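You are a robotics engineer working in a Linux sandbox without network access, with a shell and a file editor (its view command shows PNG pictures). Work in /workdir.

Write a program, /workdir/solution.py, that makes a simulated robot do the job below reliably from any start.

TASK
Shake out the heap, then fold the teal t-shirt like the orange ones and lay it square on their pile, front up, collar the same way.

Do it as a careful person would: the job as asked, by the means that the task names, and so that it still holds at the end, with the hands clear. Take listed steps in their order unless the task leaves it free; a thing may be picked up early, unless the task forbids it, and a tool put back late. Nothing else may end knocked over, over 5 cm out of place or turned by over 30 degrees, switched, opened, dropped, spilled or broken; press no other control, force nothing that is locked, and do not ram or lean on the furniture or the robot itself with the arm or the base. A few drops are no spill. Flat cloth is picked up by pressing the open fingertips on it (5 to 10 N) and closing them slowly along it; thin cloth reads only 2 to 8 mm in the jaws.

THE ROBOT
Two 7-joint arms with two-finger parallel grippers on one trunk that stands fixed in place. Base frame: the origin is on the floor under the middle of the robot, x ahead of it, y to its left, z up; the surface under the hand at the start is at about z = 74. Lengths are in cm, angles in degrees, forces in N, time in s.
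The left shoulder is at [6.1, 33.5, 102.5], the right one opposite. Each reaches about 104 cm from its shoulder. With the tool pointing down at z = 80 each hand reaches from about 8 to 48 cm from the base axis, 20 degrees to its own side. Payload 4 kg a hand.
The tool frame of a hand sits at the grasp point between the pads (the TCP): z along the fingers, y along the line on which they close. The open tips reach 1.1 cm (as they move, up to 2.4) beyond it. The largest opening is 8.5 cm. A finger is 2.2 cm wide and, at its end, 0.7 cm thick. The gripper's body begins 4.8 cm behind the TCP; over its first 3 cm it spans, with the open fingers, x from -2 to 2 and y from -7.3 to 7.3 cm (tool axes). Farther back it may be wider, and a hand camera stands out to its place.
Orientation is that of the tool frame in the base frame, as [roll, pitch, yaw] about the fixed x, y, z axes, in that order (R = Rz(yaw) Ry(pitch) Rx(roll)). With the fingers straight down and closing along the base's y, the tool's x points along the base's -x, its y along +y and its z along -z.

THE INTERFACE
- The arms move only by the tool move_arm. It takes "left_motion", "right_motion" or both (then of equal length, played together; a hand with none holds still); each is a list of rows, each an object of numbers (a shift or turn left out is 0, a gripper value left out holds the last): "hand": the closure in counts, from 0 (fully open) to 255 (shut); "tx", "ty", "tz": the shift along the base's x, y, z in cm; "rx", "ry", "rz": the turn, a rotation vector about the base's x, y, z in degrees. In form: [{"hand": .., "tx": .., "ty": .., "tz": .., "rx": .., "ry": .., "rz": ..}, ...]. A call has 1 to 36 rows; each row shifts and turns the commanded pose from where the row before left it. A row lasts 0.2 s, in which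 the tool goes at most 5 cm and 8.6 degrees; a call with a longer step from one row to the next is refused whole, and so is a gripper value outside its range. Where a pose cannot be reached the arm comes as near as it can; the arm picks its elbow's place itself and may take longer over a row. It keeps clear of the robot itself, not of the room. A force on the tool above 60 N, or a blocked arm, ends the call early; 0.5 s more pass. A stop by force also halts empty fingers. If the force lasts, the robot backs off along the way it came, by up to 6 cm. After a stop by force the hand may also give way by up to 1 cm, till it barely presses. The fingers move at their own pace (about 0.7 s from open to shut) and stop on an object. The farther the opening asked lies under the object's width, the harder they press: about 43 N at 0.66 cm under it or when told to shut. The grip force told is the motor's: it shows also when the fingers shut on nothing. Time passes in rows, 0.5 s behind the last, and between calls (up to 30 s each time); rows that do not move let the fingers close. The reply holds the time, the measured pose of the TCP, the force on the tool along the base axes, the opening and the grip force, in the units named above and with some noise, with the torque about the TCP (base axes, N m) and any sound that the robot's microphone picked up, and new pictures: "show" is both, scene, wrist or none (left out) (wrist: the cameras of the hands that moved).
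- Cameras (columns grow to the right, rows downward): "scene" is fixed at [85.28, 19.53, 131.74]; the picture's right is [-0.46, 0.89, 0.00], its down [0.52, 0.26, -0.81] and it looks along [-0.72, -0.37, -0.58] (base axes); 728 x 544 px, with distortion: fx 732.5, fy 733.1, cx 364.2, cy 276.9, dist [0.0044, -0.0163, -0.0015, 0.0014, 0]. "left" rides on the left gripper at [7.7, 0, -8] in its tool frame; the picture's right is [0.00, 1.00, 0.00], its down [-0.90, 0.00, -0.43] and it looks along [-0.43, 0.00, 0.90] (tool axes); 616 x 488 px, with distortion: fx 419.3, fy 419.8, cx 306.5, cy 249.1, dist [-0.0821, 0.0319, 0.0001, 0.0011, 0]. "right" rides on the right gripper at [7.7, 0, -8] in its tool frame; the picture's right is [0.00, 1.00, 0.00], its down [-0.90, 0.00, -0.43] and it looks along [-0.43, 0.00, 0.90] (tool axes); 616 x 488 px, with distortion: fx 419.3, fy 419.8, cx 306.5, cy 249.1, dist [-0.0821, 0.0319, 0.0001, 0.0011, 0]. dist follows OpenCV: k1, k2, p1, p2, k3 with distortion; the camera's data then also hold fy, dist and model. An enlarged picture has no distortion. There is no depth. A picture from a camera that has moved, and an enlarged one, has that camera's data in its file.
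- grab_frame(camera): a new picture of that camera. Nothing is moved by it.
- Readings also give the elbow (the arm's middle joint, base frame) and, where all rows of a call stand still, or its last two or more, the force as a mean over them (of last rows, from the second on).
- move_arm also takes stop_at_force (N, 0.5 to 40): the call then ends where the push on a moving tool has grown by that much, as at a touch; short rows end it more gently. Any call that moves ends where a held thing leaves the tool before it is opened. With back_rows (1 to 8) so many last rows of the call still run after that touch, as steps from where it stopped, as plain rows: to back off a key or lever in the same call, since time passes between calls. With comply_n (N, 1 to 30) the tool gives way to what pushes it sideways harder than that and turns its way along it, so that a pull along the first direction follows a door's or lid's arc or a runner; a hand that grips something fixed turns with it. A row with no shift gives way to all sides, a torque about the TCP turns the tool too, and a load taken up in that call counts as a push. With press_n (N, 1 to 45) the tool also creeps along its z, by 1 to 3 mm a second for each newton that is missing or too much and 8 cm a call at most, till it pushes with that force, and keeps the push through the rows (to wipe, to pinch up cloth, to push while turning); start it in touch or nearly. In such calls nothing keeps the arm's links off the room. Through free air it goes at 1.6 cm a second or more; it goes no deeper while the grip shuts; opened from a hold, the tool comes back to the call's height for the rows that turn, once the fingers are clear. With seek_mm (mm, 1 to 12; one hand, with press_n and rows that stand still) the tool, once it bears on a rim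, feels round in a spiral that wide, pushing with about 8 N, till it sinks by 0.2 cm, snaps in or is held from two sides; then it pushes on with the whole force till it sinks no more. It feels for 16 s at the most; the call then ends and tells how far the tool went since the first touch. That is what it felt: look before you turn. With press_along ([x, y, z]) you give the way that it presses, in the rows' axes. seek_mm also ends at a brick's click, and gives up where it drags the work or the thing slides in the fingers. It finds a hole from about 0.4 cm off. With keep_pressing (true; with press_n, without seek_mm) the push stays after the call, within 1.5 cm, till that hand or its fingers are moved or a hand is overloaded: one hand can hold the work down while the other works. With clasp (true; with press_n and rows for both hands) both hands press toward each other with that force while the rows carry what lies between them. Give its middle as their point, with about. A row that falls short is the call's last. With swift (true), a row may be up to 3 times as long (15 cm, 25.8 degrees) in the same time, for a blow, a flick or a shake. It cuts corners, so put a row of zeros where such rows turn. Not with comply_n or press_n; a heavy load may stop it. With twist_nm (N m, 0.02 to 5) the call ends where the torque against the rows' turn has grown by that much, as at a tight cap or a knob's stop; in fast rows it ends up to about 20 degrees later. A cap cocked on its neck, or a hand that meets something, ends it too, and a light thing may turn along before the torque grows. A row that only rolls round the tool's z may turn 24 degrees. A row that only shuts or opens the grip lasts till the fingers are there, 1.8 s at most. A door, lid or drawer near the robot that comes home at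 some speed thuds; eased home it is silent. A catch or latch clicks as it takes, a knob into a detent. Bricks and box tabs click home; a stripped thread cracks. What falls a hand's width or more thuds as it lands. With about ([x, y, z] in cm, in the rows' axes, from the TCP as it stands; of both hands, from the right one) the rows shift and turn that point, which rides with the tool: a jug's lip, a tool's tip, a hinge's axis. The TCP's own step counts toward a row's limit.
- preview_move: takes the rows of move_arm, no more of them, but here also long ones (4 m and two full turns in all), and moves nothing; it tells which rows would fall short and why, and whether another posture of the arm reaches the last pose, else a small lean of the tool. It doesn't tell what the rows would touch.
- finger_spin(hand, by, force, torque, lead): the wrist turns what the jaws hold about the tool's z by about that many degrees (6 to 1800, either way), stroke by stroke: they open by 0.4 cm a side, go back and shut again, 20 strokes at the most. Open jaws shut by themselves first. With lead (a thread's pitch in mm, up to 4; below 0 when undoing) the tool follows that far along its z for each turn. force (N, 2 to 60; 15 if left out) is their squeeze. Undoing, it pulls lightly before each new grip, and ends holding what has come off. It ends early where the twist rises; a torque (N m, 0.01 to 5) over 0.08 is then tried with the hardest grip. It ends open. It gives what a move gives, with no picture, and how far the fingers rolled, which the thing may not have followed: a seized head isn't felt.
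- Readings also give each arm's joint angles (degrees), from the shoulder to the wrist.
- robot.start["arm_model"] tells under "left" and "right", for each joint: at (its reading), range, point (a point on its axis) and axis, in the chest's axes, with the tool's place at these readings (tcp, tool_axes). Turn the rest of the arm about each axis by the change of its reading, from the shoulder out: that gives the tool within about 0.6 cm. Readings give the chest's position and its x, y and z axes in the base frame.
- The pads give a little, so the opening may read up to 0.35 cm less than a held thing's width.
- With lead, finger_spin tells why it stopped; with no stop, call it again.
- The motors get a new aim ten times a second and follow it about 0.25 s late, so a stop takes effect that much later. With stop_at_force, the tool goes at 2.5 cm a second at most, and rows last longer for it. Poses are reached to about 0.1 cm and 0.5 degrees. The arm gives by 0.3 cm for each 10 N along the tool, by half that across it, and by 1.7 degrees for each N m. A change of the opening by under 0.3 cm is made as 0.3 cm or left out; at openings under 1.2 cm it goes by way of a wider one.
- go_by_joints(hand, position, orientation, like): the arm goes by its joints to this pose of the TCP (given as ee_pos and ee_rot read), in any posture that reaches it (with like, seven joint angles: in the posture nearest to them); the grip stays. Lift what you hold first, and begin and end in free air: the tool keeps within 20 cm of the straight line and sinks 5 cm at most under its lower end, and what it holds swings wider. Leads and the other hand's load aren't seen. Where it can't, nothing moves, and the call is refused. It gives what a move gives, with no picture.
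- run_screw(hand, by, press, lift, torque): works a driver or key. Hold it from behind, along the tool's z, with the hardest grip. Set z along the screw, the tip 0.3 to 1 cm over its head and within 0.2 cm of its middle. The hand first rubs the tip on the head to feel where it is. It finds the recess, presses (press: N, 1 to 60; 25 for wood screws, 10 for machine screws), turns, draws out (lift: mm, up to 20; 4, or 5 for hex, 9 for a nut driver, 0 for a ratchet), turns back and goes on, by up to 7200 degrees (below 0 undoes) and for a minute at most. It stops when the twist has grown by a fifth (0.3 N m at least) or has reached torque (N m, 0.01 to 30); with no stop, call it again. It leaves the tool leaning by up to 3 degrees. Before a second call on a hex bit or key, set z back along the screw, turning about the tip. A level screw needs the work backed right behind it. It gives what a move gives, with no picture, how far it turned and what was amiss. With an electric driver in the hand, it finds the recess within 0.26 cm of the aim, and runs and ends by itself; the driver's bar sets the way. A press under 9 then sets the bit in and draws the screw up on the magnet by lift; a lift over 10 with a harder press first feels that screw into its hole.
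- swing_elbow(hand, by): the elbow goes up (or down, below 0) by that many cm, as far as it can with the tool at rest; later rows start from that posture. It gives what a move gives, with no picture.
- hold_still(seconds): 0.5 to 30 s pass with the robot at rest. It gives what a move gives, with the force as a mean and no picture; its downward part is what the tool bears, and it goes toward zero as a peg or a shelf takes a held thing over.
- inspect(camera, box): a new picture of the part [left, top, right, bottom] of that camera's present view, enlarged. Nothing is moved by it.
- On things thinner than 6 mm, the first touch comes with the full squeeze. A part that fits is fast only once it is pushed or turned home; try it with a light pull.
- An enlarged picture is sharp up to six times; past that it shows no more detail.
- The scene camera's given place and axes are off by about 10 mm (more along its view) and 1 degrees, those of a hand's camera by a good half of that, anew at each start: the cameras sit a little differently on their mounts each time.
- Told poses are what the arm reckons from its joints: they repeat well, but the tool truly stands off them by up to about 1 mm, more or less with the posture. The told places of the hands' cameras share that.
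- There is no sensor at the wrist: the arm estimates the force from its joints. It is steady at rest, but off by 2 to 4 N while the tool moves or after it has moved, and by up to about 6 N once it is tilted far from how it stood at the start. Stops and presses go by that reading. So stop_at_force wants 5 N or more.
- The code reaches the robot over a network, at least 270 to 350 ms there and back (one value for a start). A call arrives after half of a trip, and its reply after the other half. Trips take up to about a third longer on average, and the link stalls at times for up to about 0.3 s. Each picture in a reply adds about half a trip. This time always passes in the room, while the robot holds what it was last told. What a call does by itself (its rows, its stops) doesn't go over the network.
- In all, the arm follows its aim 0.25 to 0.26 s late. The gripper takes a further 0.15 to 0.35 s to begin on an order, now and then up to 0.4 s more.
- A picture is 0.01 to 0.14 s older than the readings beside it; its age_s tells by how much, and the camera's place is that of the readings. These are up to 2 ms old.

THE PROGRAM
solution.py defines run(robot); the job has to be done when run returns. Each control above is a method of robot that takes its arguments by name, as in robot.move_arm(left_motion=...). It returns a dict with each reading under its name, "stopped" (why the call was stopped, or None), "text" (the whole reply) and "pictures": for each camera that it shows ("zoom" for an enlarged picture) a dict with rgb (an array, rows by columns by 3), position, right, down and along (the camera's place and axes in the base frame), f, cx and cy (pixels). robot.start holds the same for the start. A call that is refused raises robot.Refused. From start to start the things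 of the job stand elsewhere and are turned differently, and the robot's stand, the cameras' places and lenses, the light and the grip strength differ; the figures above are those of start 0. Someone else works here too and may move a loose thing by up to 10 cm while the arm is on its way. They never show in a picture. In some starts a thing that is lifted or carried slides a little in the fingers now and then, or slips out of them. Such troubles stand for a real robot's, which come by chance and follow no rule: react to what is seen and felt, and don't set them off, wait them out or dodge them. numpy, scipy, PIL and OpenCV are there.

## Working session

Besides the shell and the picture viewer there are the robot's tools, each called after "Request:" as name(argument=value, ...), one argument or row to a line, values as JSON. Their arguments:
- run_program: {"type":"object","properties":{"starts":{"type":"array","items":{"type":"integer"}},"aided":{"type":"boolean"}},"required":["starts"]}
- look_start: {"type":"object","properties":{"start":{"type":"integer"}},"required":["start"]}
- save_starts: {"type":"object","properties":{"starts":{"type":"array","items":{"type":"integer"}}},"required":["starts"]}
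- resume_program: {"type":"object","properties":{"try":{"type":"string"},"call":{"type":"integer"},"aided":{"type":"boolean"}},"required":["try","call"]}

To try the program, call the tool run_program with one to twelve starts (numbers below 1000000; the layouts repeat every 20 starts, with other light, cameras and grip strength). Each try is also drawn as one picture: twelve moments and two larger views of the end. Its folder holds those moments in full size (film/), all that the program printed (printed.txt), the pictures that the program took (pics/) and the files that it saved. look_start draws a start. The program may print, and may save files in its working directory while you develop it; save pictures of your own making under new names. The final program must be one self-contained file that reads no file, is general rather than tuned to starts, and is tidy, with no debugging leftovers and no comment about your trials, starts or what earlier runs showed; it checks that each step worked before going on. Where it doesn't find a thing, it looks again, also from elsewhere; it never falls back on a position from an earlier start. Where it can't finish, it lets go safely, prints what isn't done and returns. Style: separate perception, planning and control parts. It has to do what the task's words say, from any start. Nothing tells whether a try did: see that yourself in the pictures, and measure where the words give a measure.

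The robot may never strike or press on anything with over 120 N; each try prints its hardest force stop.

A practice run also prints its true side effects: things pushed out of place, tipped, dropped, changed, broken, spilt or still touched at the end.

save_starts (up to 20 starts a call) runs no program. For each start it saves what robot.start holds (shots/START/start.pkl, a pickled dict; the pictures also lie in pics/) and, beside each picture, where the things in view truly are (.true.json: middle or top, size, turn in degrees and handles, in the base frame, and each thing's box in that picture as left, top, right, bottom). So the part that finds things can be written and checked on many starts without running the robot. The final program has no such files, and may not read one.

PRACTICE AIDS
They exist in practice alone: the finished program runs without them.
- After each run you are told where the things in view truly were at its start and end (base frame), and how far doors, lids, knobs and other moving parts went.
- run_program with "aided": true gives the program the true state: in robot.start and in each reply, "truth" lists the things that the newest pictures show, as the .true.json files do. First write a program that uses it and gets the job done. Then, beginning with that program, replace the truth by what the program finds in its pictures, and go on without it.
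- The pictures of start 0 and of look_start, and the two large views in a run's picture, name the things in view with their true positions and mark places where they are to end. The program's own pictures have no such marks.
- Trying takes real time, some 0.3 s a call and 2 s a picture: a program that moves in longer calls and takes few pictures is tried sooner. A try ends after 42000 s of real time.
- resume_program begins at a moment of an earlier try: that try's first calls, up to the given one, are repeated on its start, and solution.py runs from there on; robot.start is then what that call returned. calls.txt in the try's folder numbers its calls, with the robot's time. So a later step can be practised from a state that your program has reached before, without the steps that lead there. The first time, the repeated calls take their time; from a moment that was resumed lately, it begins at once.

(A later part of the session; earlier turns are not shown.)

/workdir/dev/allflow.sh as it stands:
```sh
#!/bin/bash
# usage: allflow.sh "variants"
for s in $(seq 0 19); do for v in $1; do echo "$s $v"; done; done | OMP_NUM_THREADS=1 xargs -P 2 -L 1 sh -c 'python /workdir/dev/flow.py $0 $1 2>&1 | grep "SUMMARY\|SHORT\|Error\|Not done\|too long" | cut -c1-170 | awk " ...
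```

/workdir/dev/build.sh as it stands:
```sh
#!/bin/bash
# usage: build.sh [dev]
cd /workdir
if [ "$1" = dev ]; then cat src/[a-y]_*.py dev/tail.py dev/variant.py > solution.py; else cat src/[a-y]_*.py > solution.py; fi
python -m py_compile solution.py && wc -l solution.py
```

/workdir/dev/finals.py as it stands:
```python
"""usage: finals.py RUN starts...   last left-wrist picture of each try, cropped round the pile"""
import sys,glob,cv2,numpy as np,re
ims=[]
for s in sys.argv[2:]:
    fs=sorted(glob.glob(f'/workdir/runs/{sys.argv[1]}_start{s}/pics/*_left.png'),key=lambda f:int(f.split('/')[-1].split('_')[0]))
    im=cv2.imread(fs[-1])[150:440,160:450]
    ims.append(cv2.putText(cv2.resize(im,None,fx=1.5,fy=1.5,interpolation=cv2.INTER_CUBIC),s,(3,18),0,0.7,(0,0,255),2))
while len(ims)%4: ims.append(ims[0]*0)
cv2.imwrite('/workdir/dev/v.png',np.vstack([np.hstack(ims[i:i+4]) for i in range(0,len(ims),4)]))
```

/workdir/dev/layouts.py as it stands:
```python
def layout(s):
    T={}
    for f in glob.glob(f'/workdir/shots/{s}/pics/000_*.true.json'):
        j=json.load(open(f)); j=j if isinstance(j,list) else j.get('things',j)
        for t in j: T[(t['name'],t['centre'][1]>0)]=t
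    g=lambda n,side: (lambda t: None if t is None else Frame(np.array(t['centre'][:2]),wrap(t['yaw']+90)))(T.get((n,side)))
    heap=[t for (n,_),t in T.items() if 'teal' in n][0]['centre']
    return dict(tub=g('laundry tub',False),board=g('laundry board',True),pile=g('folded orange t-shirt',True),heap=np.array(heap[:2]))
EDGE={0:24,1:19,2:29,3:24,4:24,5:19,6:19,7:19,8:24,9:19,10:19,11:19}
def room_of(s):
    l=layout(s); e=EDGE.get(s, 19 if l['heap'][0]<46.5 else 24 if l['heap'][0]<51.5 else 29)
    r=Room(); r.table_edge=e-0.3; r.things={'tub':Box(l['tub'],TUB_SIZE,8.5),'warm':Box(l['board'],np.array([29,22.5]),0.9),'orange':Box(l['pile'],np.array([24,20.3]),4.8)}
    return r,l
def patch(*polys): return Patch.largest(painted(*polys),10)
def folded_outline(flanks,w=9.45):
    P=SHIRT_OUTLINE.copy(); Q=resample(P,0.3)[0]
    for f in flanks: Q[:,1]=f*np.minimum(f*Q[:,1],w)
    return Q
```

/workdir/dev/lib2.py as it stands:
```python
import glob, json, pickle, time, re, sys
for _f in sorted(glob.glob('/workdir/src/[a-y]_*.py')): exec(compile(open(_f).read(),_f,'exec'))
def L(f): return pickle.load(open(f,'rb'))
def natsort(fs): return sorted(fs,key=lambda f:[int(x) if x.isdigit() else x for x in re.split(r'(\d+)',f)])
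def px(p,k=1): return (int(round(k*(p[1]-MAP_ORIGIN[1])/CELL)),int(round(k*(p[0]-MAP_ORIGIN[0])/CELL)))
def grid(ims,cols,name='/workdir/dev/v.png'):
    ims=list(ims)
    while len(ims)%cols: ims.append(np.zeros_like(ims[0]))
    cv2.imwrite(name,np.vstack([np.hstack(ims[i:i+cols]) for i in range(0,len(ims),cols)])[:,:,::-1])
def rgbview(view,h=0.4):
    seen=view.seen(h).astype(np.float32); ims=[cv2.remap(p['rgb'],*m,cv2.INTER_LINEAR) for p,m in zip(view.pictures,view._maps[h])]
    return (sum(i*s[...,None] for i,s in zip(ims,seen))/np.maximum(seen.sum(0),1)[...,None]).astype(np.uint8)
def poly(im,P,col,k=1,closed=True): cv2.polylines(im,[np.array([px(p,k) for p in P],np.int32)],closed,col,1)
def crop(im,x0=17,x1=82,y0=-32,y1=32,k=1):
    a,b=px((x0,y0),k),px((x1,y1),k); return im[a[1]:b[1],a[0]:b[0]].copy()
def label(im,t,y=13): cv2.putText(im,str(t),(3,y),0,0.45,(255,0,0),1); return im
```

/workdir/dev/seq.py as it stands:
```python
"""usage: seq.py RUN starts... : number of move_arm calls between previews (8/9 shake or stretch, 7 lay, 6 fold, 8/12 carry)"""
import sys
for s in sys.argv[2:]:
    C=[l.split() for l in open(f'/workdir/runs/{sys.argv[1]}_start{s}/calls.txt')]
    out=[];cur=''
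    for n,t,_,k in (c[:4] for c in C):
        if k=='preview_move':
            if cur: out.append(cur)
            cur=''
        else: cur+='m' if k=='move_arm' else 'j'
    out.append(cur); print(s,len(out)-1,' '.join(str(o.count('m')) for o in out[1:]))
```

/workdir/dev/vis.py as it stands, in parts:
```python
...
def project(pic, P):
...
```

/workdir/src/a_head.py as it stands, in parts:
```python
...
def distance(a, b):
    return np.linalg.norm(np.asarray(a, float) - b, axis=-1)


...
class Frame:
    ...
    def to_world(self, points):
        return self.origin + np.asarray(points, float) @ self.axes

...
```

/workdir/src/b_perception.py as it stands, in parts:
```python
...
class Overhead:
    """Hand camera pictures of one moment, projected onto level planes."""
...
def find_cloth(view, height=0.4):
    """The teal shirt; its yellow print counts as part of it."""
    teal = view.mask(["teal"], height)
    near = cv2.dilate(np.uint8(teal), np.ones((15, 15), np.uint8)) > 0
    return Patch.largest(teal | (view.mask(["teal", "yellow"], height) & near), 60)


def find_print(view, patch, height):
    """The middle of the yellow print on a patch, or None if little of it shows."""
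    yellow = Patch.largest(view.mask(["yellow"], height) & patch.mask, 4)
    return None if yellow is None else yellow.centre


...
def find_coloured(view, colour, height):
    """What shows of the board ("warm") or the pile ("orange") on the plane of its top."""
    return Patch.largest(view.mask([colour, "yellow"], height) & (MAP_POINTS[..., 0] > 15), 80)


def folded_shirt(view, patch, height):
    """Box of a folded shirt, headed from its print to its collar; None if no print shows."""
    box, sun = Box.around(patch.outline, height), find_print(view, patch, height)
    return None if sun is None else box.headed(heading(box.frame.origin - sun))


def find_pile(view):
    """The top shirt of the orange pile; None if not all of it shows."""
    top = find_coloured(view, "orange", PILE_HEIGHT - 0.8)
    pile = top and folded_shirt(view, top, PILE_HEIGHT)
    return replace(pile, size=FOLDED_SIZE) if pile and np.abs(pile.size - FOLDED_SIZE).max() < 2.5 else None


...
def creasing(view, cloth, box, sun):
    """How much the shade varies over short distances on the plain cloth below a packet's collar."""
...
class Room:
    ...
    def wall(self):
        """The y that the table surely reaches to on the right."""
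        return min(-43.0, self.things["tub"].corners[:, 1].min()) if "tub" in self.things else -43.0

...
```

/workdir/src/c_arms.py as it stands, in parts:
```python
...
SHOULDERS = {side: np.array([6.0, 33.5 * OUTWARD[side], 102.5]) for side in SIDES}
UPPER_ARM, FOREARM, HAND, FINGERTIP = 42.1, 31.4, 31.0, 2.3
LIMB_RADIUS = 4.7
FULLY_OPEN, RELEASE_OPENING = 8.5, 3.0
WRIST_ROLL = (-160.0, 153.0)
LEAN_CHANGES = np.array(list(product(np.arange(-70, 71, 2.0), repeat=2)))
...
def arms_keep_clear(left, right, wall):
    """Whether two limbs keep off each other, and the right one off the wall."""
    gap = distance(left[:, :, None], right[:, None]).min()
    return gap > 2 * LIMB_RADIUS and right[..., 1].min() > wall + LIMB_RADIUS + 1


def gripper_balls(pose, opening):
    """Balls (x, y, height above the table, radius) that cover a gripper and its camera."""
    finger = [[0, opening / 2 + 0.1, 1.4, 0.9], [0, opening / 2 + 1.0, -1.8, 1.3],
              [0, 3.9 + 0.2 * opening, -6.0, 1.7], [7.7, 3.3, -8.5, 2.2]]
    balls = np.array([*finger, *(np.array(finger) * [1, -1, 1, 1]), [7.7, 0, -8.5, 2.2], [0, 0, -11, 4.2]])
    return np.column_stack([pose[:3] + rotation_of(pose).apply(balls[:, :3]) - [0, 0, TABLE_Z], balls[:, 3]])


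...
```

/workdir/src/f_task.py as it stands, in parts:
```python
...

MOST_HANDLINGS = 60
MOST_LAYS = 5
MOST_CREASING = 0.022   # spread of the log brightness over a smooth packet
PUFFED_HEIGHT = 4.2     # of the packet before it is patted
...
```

View /workdir/runs/034_start2003/film.png

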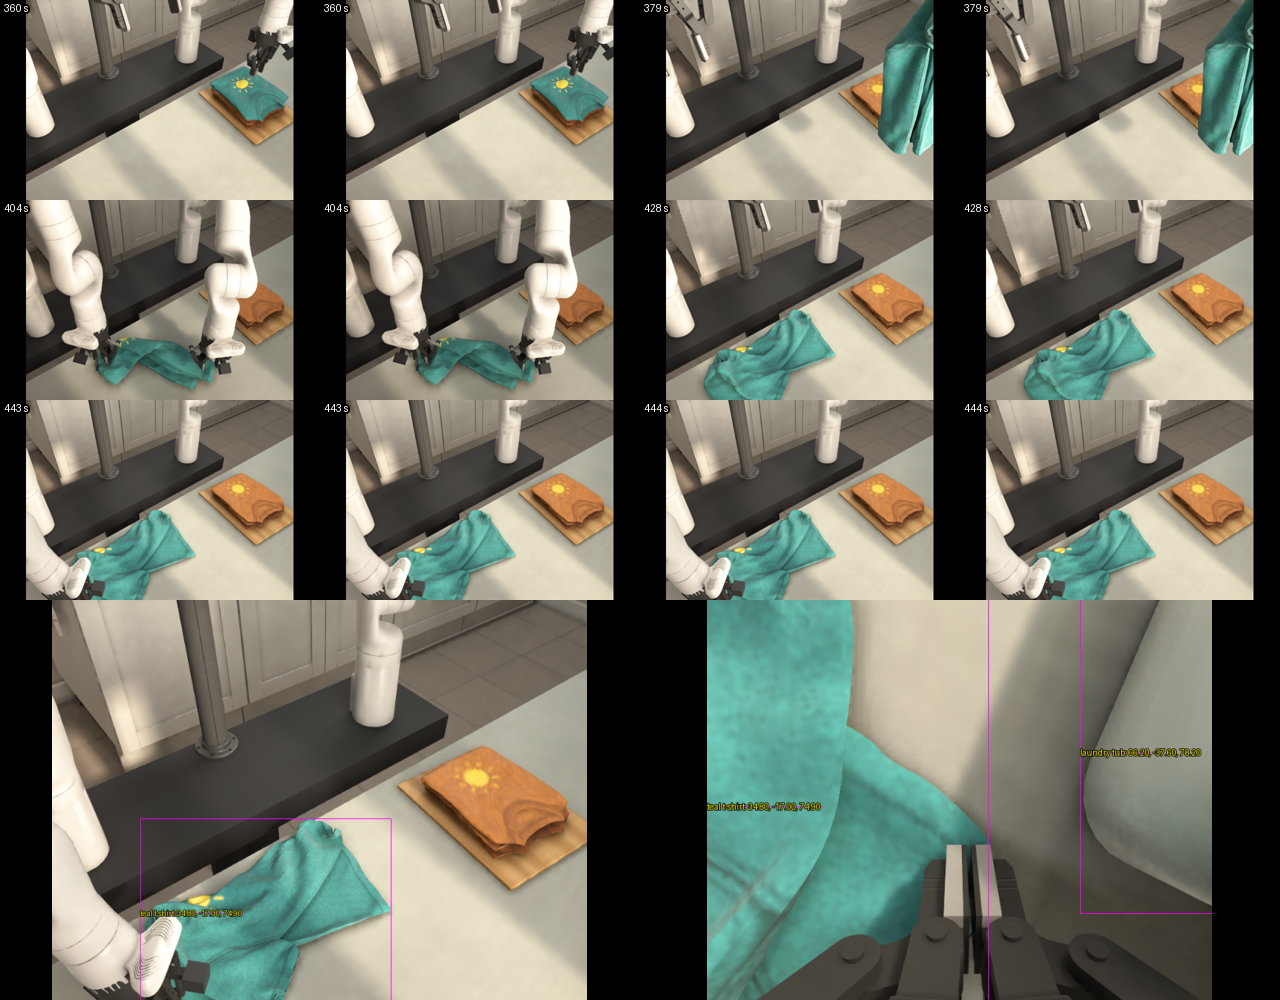

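```bash
cd /workdir && cat > dev/t_walls.py <<'EOF'
exec(open('/workdir/dev/lib2.py').read()); exec(open('/workdir/dev/layouts.py').read())
for s in range(20):
    r,l=room_of(s); print(s,round(r.wall,1),r.table_edge,l['tub'].origin,round(l['tub'].angle),l['heap'],l['pile'].origin,round(l['pile'].angle))
EOF
python dev/t_walls.py; cat dev/allflow.txt | head -50; grep -n "def arms_keep_clear" -A5 src/c_arms.py
```

```text
0 -49.8 23.7 [ 66.  -35.8] 16 [48.5 -6.3] [43.9 32.9] -11
1 -46.5 18.7 [ 56.7 -35.9] 2 [43.5  1.3] [36.7 37.8] 2
2 -48.7 28.7 [ 67.3 -38.4] -1 [53.8 -4.1] [51.6 31.4] -9
3 -52.9 23.7 [ 66.2 -37.6] 22 [48.8 -4.1] [41.8 31.2] -6
4 -46.4 23.7 [ 65.4 -33.8] -10 [48.5 -1.3] [46.7 36.3] -27
5 -48.2 18.7 [ 62.4 -35.1] 12 [43.2 -0.9] [42.  38.1] 16
6 -57.9 18.7 [ 57.  -45.3] 10 [43.5 -8.7] [36.5 26.4] -5
7 -44.9 18.7 [ 61.2 -33.3] -6 [43.8  0.9] [36.5 37.9] 5
8 -45.5 23.7 [ 61.4 -33.1] -9 [48.2 -0.9] [47.5 36.8] -3
9 -43.0 18.7 [ 61.9 -32.2] -1 [43.5  1.3] [43.9 37.3] 4
10 -47.5 18.7 [ 58.5 -34.4] -12 [43.5 -1.3] [39.  36.5] -3
11 -47.8 18.7 [ 57.4 -32.9] -20 [43.5 -1.3] [38.3 37.5] -6
12 -43.4 18.7 [ 63.2 -31.3] 8 [43.5  1.3] [45.3 37.1] 17
13 -47.0 18.7 [ 58.5 -33.7] 13 [43.5  1.3] [41.8 37.3] 3
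14 -44.0 18.7 [ 62.2 -32.4] -6 [43.5  1.3] [40.1 36.8] -15
15 -45.2 18.7 [ 55.8 -33.8] 5 [43.5 -1.3] [38.8 37.1] -23
16 -56.6 28.7 [ 70.5 -41. ] 24 [ 53.5 -11.3] [47.5 26.3] -10
17 -44.0 18.7 [ 61.7 -32.6] -5 [43.8  0.9] [41.2 36.4] -6
18 -47.1 18.7 [ 58.6 -32. ] -21 [43.5 -1.3] [44.1 36.8] 16
19 -47.9 18.7 [ 57.8 -37.6] -1 [43.8  0.9] [39.5 37.2] -6
SUMMARY 0 0 ['out', 'stretch', 'open@87 A13', 'open@10', 'flank', 'flank', 'half', 'pile']
SUMMARY 0 3 ['out', 'stretch', 'open@92 A11', 'open@7', 'flank', 'flank', 'half', 'pile']
SUMMARY 1 0 ['out', 'stretch', 'open@102', 'open@18', 'flank', 'flank', 'half', 'pile']
SUMMARY 1 3 ['out', 'stretch', 'open@102 A13', 'open@23', 'flank', 'flank', 'half', 'pile']
SUMMARY 2 0 ['out', 'stretch', 'open@88 A10', 'open@-3', 'flank', 'flank', 'half', 'pile']
SUMMARY 2 3 ['out', 'stretch', 'open@88 A10', 'open@2', 'flank', 'flank', 'half', 'pile']
SUMMARY 3 0 ['out', 'stretch', 'open@98', 'open@18', 'flank', 'flank', 'half', 'pile']
SUMMARY 3 3 ['out', 'stretch', 'open@103', 'open@15', 'flank', 'flank', 'half', 'pile']
SUMMARY 4 3 ['out', 'stretch', 'open@87 A11', 'open@3 A13', 'flank', 'flank', 'half', 'pile']
SUMMARY 4 0 ['out', 'stretch', 'open@93 A11', 'open@7', 'flank', 'flank', 'half', 'pile']
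SUMMARY 5 0 ['out', 'stretch', 'open@100', 'open@1', 'flank', 'flank A13', 'half', 'pile']
SUMMARY 5 3 ['out', 'stretch', 'open@99 A12', 'open@1', 'flank', 'flank A13', 'half', 'pile']
SUMMARY 6 0 ['out', 'stretch', 'open@97', 'open@20', 'flank', 'flank', 'half', 'pile']
SUMMARY 6 3 ['out', 'stretch', 'open@98', 'open@18', 'flank', 'flank', 'half', 'pile']
SUMMARY 7 0 ['out', 'stretch', 'open@99', 'open@-0', 'flank', 'flank', 'half', 'pile']
SUMMARY 7 3 ['out', 'stretch', 'open@99 A12', 'open@-3', 'flank', 'flank', 'half', 'pile']
SUMMARY 8 3 ['out', 'stretch', 'open@91 A11', 'open@-1', 'flank', 'flank', 'half', 'pile']
SUMMARY 8 0 ['out', 'stretch', 'open@87 A12', 'open@-2', 'flank', 'flank', 'half', 'pile']
SUMMARY 9 3 ['out', 'stretch', 'open@100 A12', 'open@-3', 'flank', 'flank', 'half', 'pile']
SUMMARY 9 0 ['out', 'stretch', 'open@100', 'open@-2', 'flank', 'flank', 'half', 'pile']
SUMMARY 10 0 ['out', 'stretch', 'open@89', 'open@1', 'flank', 'flank', 'half', 'pile']
SUMMARY 10 3 ['out', 'stretch', 'open@88 A11', 'open@-2', 'flank', 'flank', 'half', 'pile']
SUMMARY 11 0 ['out', 'stretch', 'open@91 A13', 'open@2', 'flank', 'flank', 'half', 'pile']
SUMMARY 11 3 ['out', 'stretch', 'open@88 A10', 'open@3', 'flank', 'flank', 'half', 'pile']
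SUMMARY 12 0 ['out', 'stretch', 'open@98', 'open@13', 'flank', 'flank A12', 'half', 'pile']
SUMMARY 12 3 ['out', 'stretch', 'open@98 A13', 'open@14', 'flank', 'flank A12', 'half', 'pile']
SUMMARY 13 3 ['out', 'stretch', 'open@99 A13', 'open@18', 'flank', 'flank', 'half', 'pile']
SUMMARY 13 0 ['out', 'stretch', 'open@99', 'open@20 A12', 'flank', 'flank', 'half', 'pile']
SUMMARY 14 0 ['out', 'stretch', 'open@91 A12', 'open@8', 'flank', 'flank', 'half', 'pile']
SUMMARY 14 3 ['out', 'stretch', 'open@90 A11', 'open@10', 'flank', 'flank', 'half', 'pile']
SUMMARY 15 0 ['out', 'stretch', 'open@92 A11', 'open@21', 'flank', 'flank', 'half', 'pile']
SUMMARY 15 3 ['out', 'stretch', 'open@88 A10', 'open@23', 'flank', 'flank', 'half', 'pile']
SUMMARY 16 0 ['out', 'stretch', 'open@99', 'open@15', 'flank', 'flank', 'half', 'pile']
SUMMARY 16 3 ['out', 'stretch', 'open@100', 'open@16', 'flank', 'flank', 'half', 'pile']
SUMMARY 17 0 ['out', 'stretch', 'open@92 A11', 'open@11', 'flank', 'flank A12', 'half', 'pile']
SUMMARY 17 3 ['out', 'stretch', 'open@89 A11', 'open@9', 'flank', 'flank', 'half', 'pile']
SUMMARY 18 0 ['out', 'stretch', 'open@100', 'open@-4', 'flank', 'flank', 'half', 'pile']
SUMMARY 18 3 ['out', 'stretch', 'open@101 A11', 'open@-3', 'flank', 'flank', 'half', 'pile']
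SUMMARY 19 0 ['out', 'stretch', 'open@93 A11', 'open@3', 'flank', 'flank', 'half', 'pile']
SUMMARY 19 3 ['out', 'stretch', 'open@91 A10', 'open@0', 'flank', 'flank', 'half', 'pile']
102:def arms_keep_clear(left, right, wall):
103-    """Whether two limbs keep off each other, and the right one off the wall."""
104-    gap = distance(left[:, :, None], right[:, None]).min()
105-    return gap > 2 * LIMB_RADIUS and right[..., 1].min() > wall + LIMB_RADIUS + 1
106-
107-
```

```bash
cd /workdir && python - <<'EOF'
import re
p='src/c_arms.py'; s=open(p).read()
old=s[s.index('def arms_keep_clear'):s.index('def gripper_balls')]
new='''def arms_keep_clear(left, right, wall):
    """Whether two limbs keep off each other, and the right one off the wall.

    The robot places its elbows itself, so one that swings well out is taken to swing much farther.
    """
    gap = distance(left[:, :, None], right[:, None]).min()
    elbow = right[:, 0, 1].min()
    swung = elbow - 1.5 * max(0.0, SHOULDERS["right"][1] - 3 - elbow)
    return gap > 2 * LIMB_RADIUS and min(swung, right[..., 1].min()) > wall + LIMB_RADIUS + 1


'''
open(p,'w').write(s.replace(old,new))
EOF
dev/build.sh && time dev/allflow.sh "0 3" > dev/allflow2.txt; sort -k2,2n -k3,3n dev/allflow2.txt
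```

```text
1528 solution.py
SUMMARY 0 0 ['out', 'stretch', 'open@87 A13', 'open@11', 'flank', 'flank', 'half', 'pile']
SUMMARY 0 3 ['out', 'stretch', 'open@92 A11', 'open@8', 'flank', 'flank A10', 'half', 'pile']
SUMMARY 1 0 ['out', 'stretch', 'open@102', 'open@18', 'flank', 'flank', 'half', 'pile']
SUMMARY 1 3 ['out', 'stretch', 'open@102 A13', 'open@23', 'flank', 'flank', 'half', 'pile']
SUMMARY 2 0 ['out', 'stretch', 'open@88 A10', 'open@-3', 'flank', 'flank', 'half', 'pile']
SUMMARY 2 3 ['out', 'stretch', 'open@88 A10', 'open@2', 'flank', 'flank', 'half', 'pile']
SUMMARY 3 0 ['out', 'stretch', 'open@98', 'open@18', 'flank', 'flank', 'half', 'pile']
SUMMARY 3 3 ['out', 'stretch', 'open@103', 'open@15', 'flank', 'flank', 'half', 'pile']
SUMMARY 4 0 ['out', 'stretch', 'open@93 A11', 'open@7', 'flank', 'flank', 'half', 'pile']
SUMMARY 4 3 ['out', 'stretch', 'open@87 A10', 'open@2 A13', 'flank', 'flank', 'half', 'pile']
SUMMARY 5 0 ['out', 'stretch', 'open@100 A11', 'open@1', 'flank', 'flank', 'half', 'pile']
SUMMARY 5 3 ['out', 'stretch', 'open@99 A12', 'open@1', 'flank', 'flank', 'half', 'pile']
SUMMARY 6 0 ['out', 'stretch', 'open@97', 'open@20', 'flank', 'flank', 'half', 'pile']
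SUMMARY 6 3 ['out', 'stretch', 'open@98', 'open@18', 'flank', 'flank', 'half', 'pile']
SUMMARY 7 0 ['out', 'stretch', 'open@99', 'open@-0', 'flank', 'flank', 'half', 'pile']
SUMMARY 7 3 ['out', 'stretch', 'open@99 A12', 'open@-3', 'flank', 'flank', 'half', 'pile']
SUMMARY 8 0 ['out', 'stretch', 'open@87 A12', 'open@-2', 'flank', 'flank', 'half', 'pile']
SUMMARY 8 3 ['out', 'stretch', 'open@91 A11', 'open@-1', 'flank', 'flank', 'half', 'pile']
SUMMARY 9 0 ['out', 'stretch', 'open@100', 'open@-2', 'flank', 'flank', 'half', 'pile']
SUMMARY 9 3 ['out', 'stretch', 'open@100 A12', 'open@-3', 'flank', 'flank', 'half', 'pile']
SUMMARY 10 0 ['out', 'stretch', 'open@89 A12', 'open@1', 'flank', 'flank', 'half', 'pile']
SUMMARY 10 3 ['out', 'stretch', 'open@88 A11', 'open@-2', 'flank', 'flank', 'half', 'pile']
SUMMARY 11 0 ['out', 'stretch', 'open@91 A10', 'open@2', 'flank', 'flank', 'half', 'pile']
SUMMARY 11 3 ['out', 'stretch', 'open@88 A10', 'open@3', 'flank', 'flank', 'half', 'pile']
SUMMARY 12 0 ['out', 'stretch', 'open@98', 'open@13', 'flank', 'flank A12', 'half', 'pile']
SUMMARY 12 3 ['out', 'stretch', 'open@98 A13', 'open@14', 'flank', 'flank A12', 'half', 'pile']
SUMMARY 13 0 ['out', 'stretch', 'open@99', 'open@20 A13', 'flank', 'flank', 'half', 'pile']
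SUMMARY 13 3 ['out', 'stretch', 'open@99 A13', 'open@18', 'flank', 'flank', 'half', 'pile']
SUMMARY 14 0 ['out', 'stretch', 'open@91 A12', 'open@8', 'flank', 'flank', 'half', 'pile']
SUMMARY 14 3 ['out', 'stretch', 'open@90 A11', 'open@10', 'flank', 'flank', 'half', 'pile']
SUMMARY 15 0 ['out', 'stretch', 'open@92 A11', 'open@21', 'flank', 'flank', 'half', 'pile']
SUMMARY 15 3 ['out', 'stretch', 'open@88 A10', 'open@23', 'flank', 'flank', 'half', 'pile']
SUMMARY 16 0 ['out', 'stretch', 'open@99', 'open@15', 'flank', 'flank', 'half', 'pile']
SUMMARY 16 3 ['out', 'stretch', 'open@100', 'open@16', 'flank', 'flank', 'half', 'pile']
SUMMARY 17 0 ['out', 'stretch', 'open@92 A12', 'open@11', 'flank', 'flank A12', 'half', 'pile']
SUMMARY 17 3 ['out', 'stretch', 'open@89 A11', 'open@9', 'flank', 'flank', 'half', 'pile']
SUMMARY 18 0 ['out', 'stretch', 'open@100 A11', 'open@-4', 'flank', 'flank', 'half', 'pile']
SUMMARY 18 3 ['out', 'stretch', 'open@101 A11', 'open@-3', 'flank', 'flank', 'half', 'pile']
SUMMARY 19 0 ['out', 'stretch', 'open@93 A11', 'open@3', 'flank', 'flank', 'half', 'pile']
SUMMARY 19 3 ['out', 'stretch', 'open@91 A10', 'open@0', 'flank', 'flank', 'half', 'pile']
real	3m2.235s
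user	5m46.183s
sys	0m10.546s
```

```bash
cd /workdir && python - <<'EOF'
p='src/c_arms.py'; s=open(p).read()
old=s[s.index('def arms_keep_clear'):s.index('def gripper_balls')]
new='''def arms_keep_clear(left, right, wall):
    """Whether two limbs keep off each other, and the right one off the wall."""
    gap = distance(left[:, :, None], right[:, None]).min()
    swing = SHOULDERS["right"][1] - right[:, 0, 1].min()
    return gap > 2 * LIMB_RADIUS and swing < ELBOW_SWING and right[..., 1].min() > wall + LIMB_RADIUS + 1


'''
s=s.replace(old,new).replace("LIMB_RADIUS = 4.7\n","LIMB_RADIUS = 4.7\nELBOW_SWING = 6.0       # an elbow that swings farther out can't be foreseen well\n")
open(p,'w').write(s)
EOF
dev/build.sh && time dev/allflow.sh "0 3" > dev/allflow3.txt; diff <(sort -k2,2n -k3,3n dev/allflow.txt) <(sort -k2,2n -k3,3n dev/allflow3.txt); cat dev/t_crease.py; cat dev/t_fin2.py
```

```text
1525 solution.py
1,2c1,2
< SUMMARY 0 0 ['out', 'stretch', 'open@87 A13', 'open@10', 'flank', 'flank', 'half', 'pile']
< SUMMARY 0 3 ['out', 'stretch', 'open@92 A11', 'open@7', 'flank', 'flank', 'half', 'pile']
---
> SUMMARY 0 0 ['out', 'stretch', 'open@87 A13', 'open@11', 'flank', 'flank', 'half', 'pile']
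> SUMMARY 0 3 ['out', 'stretch', 'open@92 A11', 'open@8', 'flank', 'flank A10', 'half', 'pile']
10,12c10,12
< SUMMARY 4 3 ['out', 'stretch', 'open@87 A11', 'open@3 A13', 'flank', 'flank', 'half', 'pile']
< SUMMARY 5 0 ['out', 'stretch', 'open@100', 'open@1', 'flank', 'flank A13', 'half', 'pile']
< SUMMARY 5 3 ['out', 'stretch', 'open@99 A12', 'open@1', 'flank', 'flank A13', 'half', 'pile']
---
> SUMMARY 4 3 ['out', 'stretch', 'open@87 A10', 'open@2 A13', 'flank', 'flank', 'half', 'pile']
> SUMMARY 5 0 ['out', 'stretch', 'open@100 A11', 'open@1', 'flank', 'flank', 'half', 'pile']
> SUMMARY 5 3 ['out', 'stretch', 'open@99 A12', 'open@1', 'flank', 'flank', 'half', 'pile']
21c21
< SUMMARY 10 0 ['out', 'stretch', 'open@89', 'open@1', 'flank', 'flank', 'half', 'pile']
---
> SUMMARY 10 0 ['out', 'stretch', 'open@89 A12', 'open@1', 'flank', 'flank', 'half', 'pile']
23c23
< SUMMARY 11 0 ['out', 'stretch', 'open@91 A13', 'open@2', 'flank', 'flank', 'half', 'pile']
---
> SUMMARY 11 0 ['out', 'stretch', 'open@91 A10', 'open@2', 'flank', 'flank', 'half', 'pile']
35c35
< SUMMARY 17 0 ['out', 'stretch', 'open@92 A11', 'open@11', 'flank', 'flank A12', 'half', 'pile']
---
> SUMMARY 17 0 ['out', 'stretch', 'open@92 A12', 'open@11', 'flank', 'flank A12', 'half', 'pile']
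37c37
< SUMMARY 18 0 ['out', 'stretch', 'open@100', 'open@-4', 'flank', 'flank', 'half', 'pile']
---
> SUMMARY 18 0 ['out', 'stretch', 'open@100 A11', 'open@-4', 'flank', 'flank', 'half', 'pile']
exec(open('/workdir/dev/lib2.py').read())
ims=[]
for run in natsort(glob.glob('/workdir/runs/02[14]_*')+glob.glob('/workdir/runs/031_*')) if len(sys.argv)<2 else ['/workdir/runs/'+a for a in sys.argv[1:]]:
    f=natsort(glob.glob(run+'/look*.pkl'))[-1]; d=L(f)
    if len(d['pictures'])!=1: continue
    v=Overhead(d['pictures']); h=6.8; c=find_cloth(v,h); sh=c and folded_shirt(v,c,h)
    if not sh: continue
    shade=v.planes('shade',h)[0]; teal=cv2.erode(np.uint8(v.mask(['teal'],h)&(v.planes('yellow',h)[0]<0.01)),np.ones((5,5),np.uint8)).astype(np.float32)
    loc=sh.frame.to_local(MAP_POINTS); teal*=(sh.gap(MAP_POINTS)<-1.2)&(loc[...,0]<sh.size[0]/2-8.5)&(distance(MAP_POINTS,find_print(v,c,h))>4.6)
    bl=lambda s:cv2.GaussianBlur(shade*teal,(0,0),s)/(cv2.GaussianBlur(teal,(0,0),s)+1e-6)
    band=(bl(1.5)-bl(6))*teal
    G=sh.frame.to_world(np.dstack([-(np.indices((260,220))[0]-130)*0.1,-(np.indices((260,220))[1]-110)*0.1]))
    p=d['pictures'][0]; im=cv2.remap(p['rgb'],*project(p,np.dstack([G,np.full((260,220),74+h)])),cv2.INTER_CUBIC)
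    b=np.uint8(np.clip(128+band[cells(G)]*900,0,255))
    vals=np.abs(band[teal>0]); t=f"{run[-3:]} {np.sqrt(np.mean(vals**2)):.3f} {np.percentile(vals,98):.3f}"; print(t)
    ims.append(label(np.vstack([im,np.dstack([b]*3)[90:]]),t))
grid(ims,7 if len(ims)>8 else len(ims))
exec(open('/workdir/dev/lib2.py').read())
for run in natsort(glob.glob('/workdir/runs/02[14]_*')+glob.glob('/workdir/runs/031_*')):
    fs=natsort(glob.glob(run+'/look*.pkl')); d=L(fs[-1])
    if len(d['pictures'])!=1: continue
    pile=next(p for p in (find_pile(Overhead(L(f)['pictures'])) for f in fs[::-1] if len(L(f)['pictures'])==1) if p)
    v=Overhead(d['pictures']); c=find_cloth(v,6.8); sh=folded_shirt(v,c,6.8)
    print(run[-3:],lies_neatly_on(pile,v),lies_neatly_on(pile,v,0.022),round(creasing(v,c,sh,find_print(v,c,6.8)),3),end=' | ')
real	3m25.863s
user	6m27.299s
sys	0m12.067s
```

```bash
cd /workdir && sed -i 's/^ELBOW_SWING = 6.0/ELBOW_SWING = 7.0/' src/c_arms.py && cat > dev/t_cr2.py <<'EOF'
exec(open('/workdir/dev/lib2.py').read())
ims=[]
for run in natsort(glob.glob('/workdir/runs/02[14]_*')+glob.glob('/workdir/runs/031_*')+glob.glob('/workdir/runs/033_*')):
    fs=natsort(glob.glob(run+'/look*.pkl')); d=L(fs[-1])
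    if len(d['pictures'])!=1: continue
    o=None
    for f in fs[::-1]:
        if len(L(f)['pictures'])==1:
            vo=Overhead(L(f)['pictures']); p=find_pile(vo)
            if p:
                top=find_coloured(vo,'orange',4.8); o=creasing(vo,top,p,find_print(vo,top,4.8)); break
    v=Overhead(d['pictures']); c=find_cloth(v,6.8); sh=folded_shirt(v,c,6.8)
    t=[t for t in (d.get('truth') or []) if 'teal' in t['name']]
    cr=creasing(v,c,sh,find_print(v,c,6.8))
    print(run[-4:],round(cr,3),o and round(o,3),t and t[0]['top_z'])
    G=sh.frame.to_world(np.dstack([-(np.indices((260,220))[0]-130)*0.1,-(np.indices((260,220))[1]-110)*0.1]))
    p=d['pictures'][0]; im=cv2.remap(p['rgb'],*project(p,np.dstack([G,np.full((260,220),80.8)])),cv2.INTER_CUBIC)
    ims.append(label(im,f"{run[-4:]} {cr:.3f} {t and t[0]['top_z']}"))
grid(ims,7)
EOF
python dev/t_cr2.py
```

```text
t106 0.008 0.009 82.4
t110 0.009 0.011 82.7
t111 0.02 0.012 82.6
t112 0.012 0.015 83.1
t114 0.017 0.011 82.5
t100 0.024 0.012 82.2
t101 0.01 0.01 82.4
t109 0.03 0.011 82.5
t115 0.013 0.011 82.2
t116 0.018 0.013 82.5
t117 0.011 0.011 83.0
t119 0.013 0.014 82.5
t201 0.01 0.011 82.1
t202 0.012 0.011 82.3
t203 0.012 0.012 82.3
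t204 0.008 0.009 82.7
t205 0.016 0.011 82.3
t207 0.014 0.012 82.6
t213 0.027 0.014 82.6
t218 0.014 0.011 82.2
2003 0.025 None 82.3
```

View /workdir/dev/v.png

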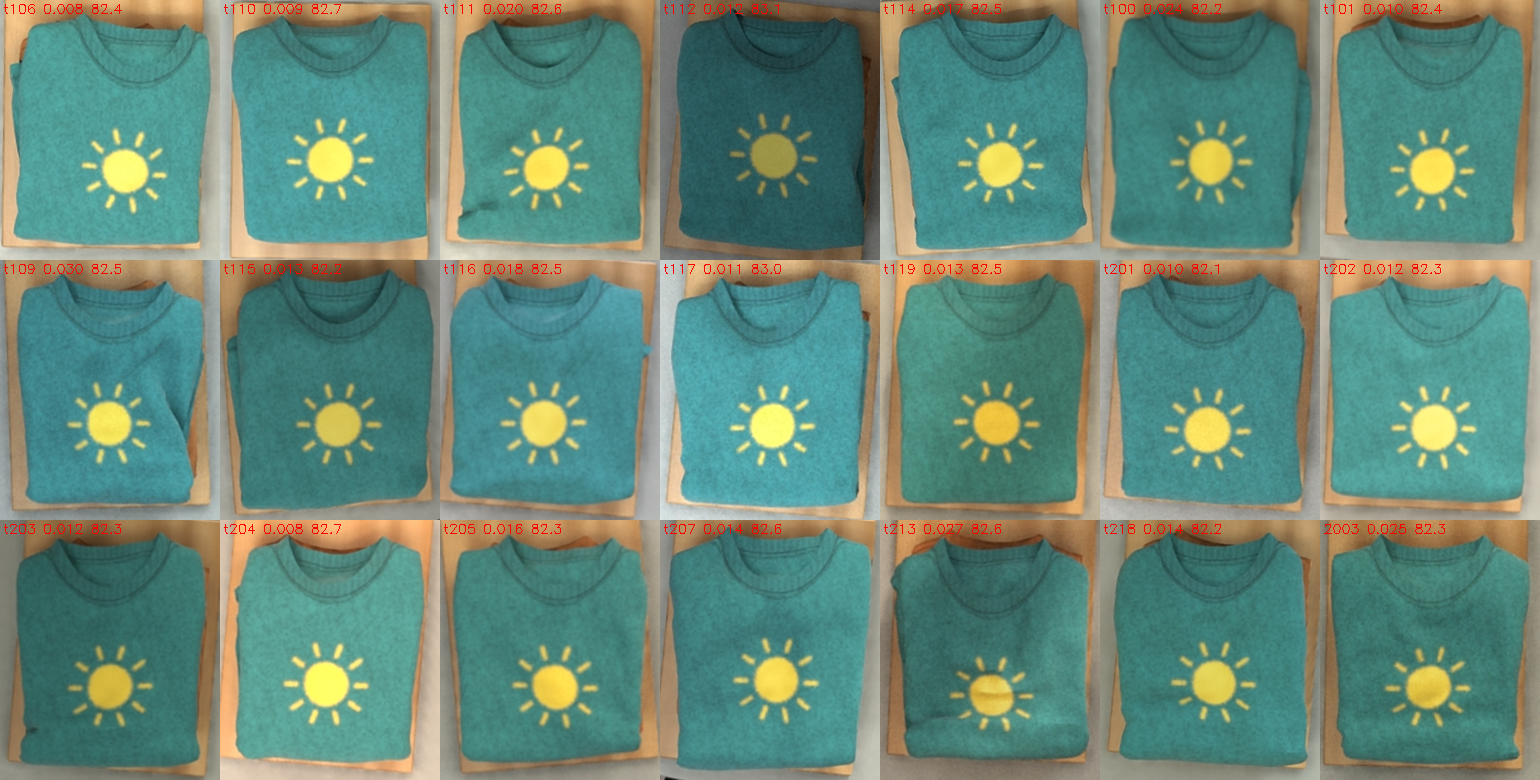

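```bash
cd /workdir && sed -i 's/^MOST_HANDLINGS = 60/MOST_HANDLINGS = 90/; s/^MOST_CREASING = 0.022 /MOST_CREASING = 0.026 /' src/f_task.py && dev/build.sh && cp solution.py dev/final_v2.py && diff dev/final_v1.py solution.py; python dev/flow.py 3 0 | tail -2
```

```text
1525 solution.py
682a683
> ELBOW_SWING = 7.0       # an elbow that swings farther out can't be foreseen well
775c776,777
<     return gap > 2 * LIMB_RADIUS and right[..., 1].min() > wall + LIMB_RADIUS + 1
---
>     swing = SHOULDERS["right"][1] - right[:, 0, 1].min()
>     return gap > 2 * LIMB_RADIUS and swing < ELBOW_SWING and right[..., 1].min() > wall + LIMB_RADIUS + 1
1288c1290
< MOST_HANDLINGS = 60
---
> MOST_HANDLINGS = 90
1290c1292
< MOST_CREASING = 0.022   # spread of the log brightness over a smooth packet
---
> MOST_CREASING = 0.026   # spread of the log brightness over a smooth packet
SUMMARY 3 0 ['out', 'stretch', 'open@98', 'open@18', 'flank', 'flank', 'half', 'pile']
```

Request:
run_program(
  starts=[2010,2011,2012,2013,2014],
)

```text
start 2010: the program ran to its end; ended at 356 s after 107 calls; force stops 0; side effects: none; picture: runs/035_start2010/film.png
truly, at the start (base frame, cm): teal t-shirt middle [43.5, -1.3, 77.4], its own corners (two of the hem, then the upper outer ends) [[42.8, -5.7, 74.1], [40.8, -0.7, 74.2], [42.5, 10.3, 74.1], [49.3, -5.2, 74.1]], the middle of its top edge [43.6, 1.6, 79.7], 18% lying open; folded orange t-shirt middle [38.4, 35.9, 78.0], turned -91.0 degrees; folded orange t-shirt middle [39.0, 36.5, 75.9], turned -93.0 degrees; laundry board middle [39.0, 36.4, 74.4], turned -92.0 degrees; laundry tub middle [58.5, -34.4, 78.2], turned -102.0 degrees
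truly, at the end (base frame, cm): teal t-shirt middle [37.4, 35.9, 80.3], its own corners (two of the hem, then the upper outer ends) [[45.8, 40.8, 80.7], [46.3, 28.7, 80.3], [40.3, 36.7, 79.6], [39.2, 34.8, 80.6]], the middle of its top edge [48.7, 37.0, 79.3], 29% lying open; folded orange t-shirt middle [38.4, 35.9, 78.0], turned -91.0 degrees; folded orange t-shirt middle [39.0, 36.5, 75.9], turned -93.0 degrees; laundry board middle [39.0, 36.4, 74.4], turned -92.0 degrees

start 2011: the program ran to its end; ended at 791 s after 234 calls; force stops 0; side effects: none; picture: runs/035_start2011/film.png
truly, at the start (base frame, cm): teal t-shirt middle [43.5, -1.3, 77.4], its own corners (two of the hem, then the upper outer ends) [[42.8, -5.7, 74.1], [40.8, -0.7, 74.2], [42.5, 10.3, 74.1], [49.3, -5.2, 74.1]], the middle of its top edge [43.6, 1.6, 79.7], 18% lying open; folded orange t-shirt middle [37.7, 36.9, 78.0], turned -94.0 degrees; laundry tub middle [57.4, -32.9, 78.2], turned -110.0 degrees; folded orange t-shirt middle [38.3, 37.5, 75.9], turned -96.0 degrees; laundry board middle [38.3, 37.3, 74.4], turned -95.0 degrees
truly, at the end (base frame, cm): teal t-shirt middle [36.4, 37.4, 80.5], its own corners (two of the hem, then the upper outer ends) [[44.8, 40.8, 79.7], [43.3, 31.4, 80.0], [41.0, 32.1, 81.2], [38.5, 40.2, 80.0]], the middle of its top edge [48.4, 37.7, 79.2], 29% lying open; folded orange t-shirt middle [37.7, 37.1, 78.0], turned -93.0 degrees; folded orange t-shirt middle [38.3, 37.6, 75.9], turned -96.0 degrees; laundry board middle [38.3, 37.3, 74.4], turned -95.0 degrees

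start 2012: the program ran to its end; ended at 731 s after 217 calls; force stops 0; side effects: none; picture: runs/035_start2012/film.png
truly, at the start (base frame, cm): teal t-shirt middle [43.5, 1.3, 77.4], its own corners (two of the hem, then the upper outer ends) [[44.2, 5.7, 74.1], [46.2, 0.7, 74.2], [44.5, -10.2, 74.1], [37.7, 5.3, 74.1]], the middle of its top edge [43.4, -1.6, 79.7], 19% lying open; folded orange t-shirt middle [45.0, 36.3, 78.0], turned -70.0 degrees; laundry board middle [45.3, 36.9, 74.4], turned -71.0 degrees; laundry tub middle [63.2, -31.3, 78.2], turned -82.0 degrees
truly, at the end (base frame, cm): teal t-shirt middle [44.3, 36.1, 80.4], its own corners (two of the hem, then the upper outer ends) [[49.3, 43.0, 80.5], [53.8, 36.5, 79.7], [47.1, 32.4, 81.0], [45.6, 39.5, 80.3]], the middle of its top edge [56.2, 38.7, 79.1], 28% lying open; folded orange t-shirt middle [44.9, 36.2, 78.0], turned -70.0 degrees; folded orange t-shirt middle [45.3, 37.1, 75.9], turned -73.0 degrees; laundry board middle [45.3, 36.9, 74.4], turned -71.0 degrees

start 2013: the program ran to its end; ended at 399 s after 117 calls; force stops 0; side effects: none; picture: runs/035_start2013/film.png
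truly, at the start (base frame, cm): teal t-shirt middle [43.5, 1.3, 77.4], its own corners (two of the hem, then the upper outer ends) [[44.2, 5.7, 74.1], [46.2, 0.7, 74.2], [44.4, -10.3, 74.1], [37.7, 5.3, 74.1]], the middle of its top edge [43.4, -1.6, 79.7], 19% lying open; laundry tub middle [58.5, -33.7, 78.2], turned -77.0 degrees; folded orange t-shirt middle [41.3, 36.6, 78.0], turned -85.0 degrees; folded orange t-shirt middle [41.8, 37.3, 75.9], turned -87.0 degrees; laundry board middle [41.8, 37.1, 74.4], turned -86.0 degrees
truly, at the end (base frame, cm): teal t-shirt middle [39.5, 36.7, 80.3], its own corners (two of the hem, then the upper outer ends) [[48.0, 41.8, 80.9], [49.3, 34.7, 80.3], [41.7, 35.6, 79.9], [40.6, 41.1, 80.5]], the middle of its top edge [51.0, 37.7, 79.2], 28% lying open; folded orange t-shirt middle [41.3, 36.6, 78.0], turned -85.0 degrees; folded orange t-shirt middle [41.8, 37.3, 75.9], turned -87.0 degrees; laundry board middle [41.8, 37.1, 74.4], turned -86.0 degrees

start 2014: the program ran to its end; ended at 329 s after 97 calls; force stops 0; side effects: none; picture: runs/035_start2014/film.png
truly, at the start (base frame, cm): teal t-shirt middle [43.5, 1.3, 77.4], its own corners (two of the hem, then the upper outer ends) [[44.2, 5.7, 74.1], [46.2, 0.7, 74.2], [44.4, -10.3, 74.1], [37.7, 5.3, 74.1]], the middle of its top edge [43.4, -1.6, 79.7], 19% lying open; laundry tub middle [62.2, -32.4, 78.2], turned -96.0 degrees; folded orange t-shirt middle [39.4, 36.3, 78.0], turned -102.0 degrees; folded orange t-shirt middle [40.1, 36.8, 75.9], turned -105.0 degrees; laundry board middle [40.0, 36.6, 74.4], turned -103.0 degrees
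truly, at the end (base frame, cm): teal t-shirt middle [38.7, 37.0, 80.4], its own corners (two of the hem, then the upper outer ends) [[47.8, 39.5, 80.0], [45.4, 31.1, 80.5], [41.0, 34.8, 79.5], [39.8, 42.7, 80.9]], the middle of its top edge [49.8, 34.7, 79.2], 29% lying open; folded orange t-shirt middle [39.3, 36.3, 78.0], turned -102.0 degrees; folded orange t-shirt middle [40.0, 36.8, 75.9], turned -105.0 degrees; laundry board middle [40.0, 36.6, 74.4], turned -103.0 degrees
```

```bash
cd /workdir && python dev/finals.py 035 2010 2011 2012 2013 2014; python dev/seq.py 035 2010 2011 2012 2013 2014
```

```text
2010 10 9 8 8 8 7 7 6 6 7 12
2011 23 9 8 8 8 7 7 7 6 6 7 8 9 8 9 9 8 7 7 7 6 6 7 12
2012 22 9 8 8 8 7 7 7 7 6 6 7 8 9 8 8 8 7 7 6 6 7 12
2013 11 9 8 8 8 7 7 7 6 6 7 12
2014 9 9 8 7 7 7 6 6 7 12
```

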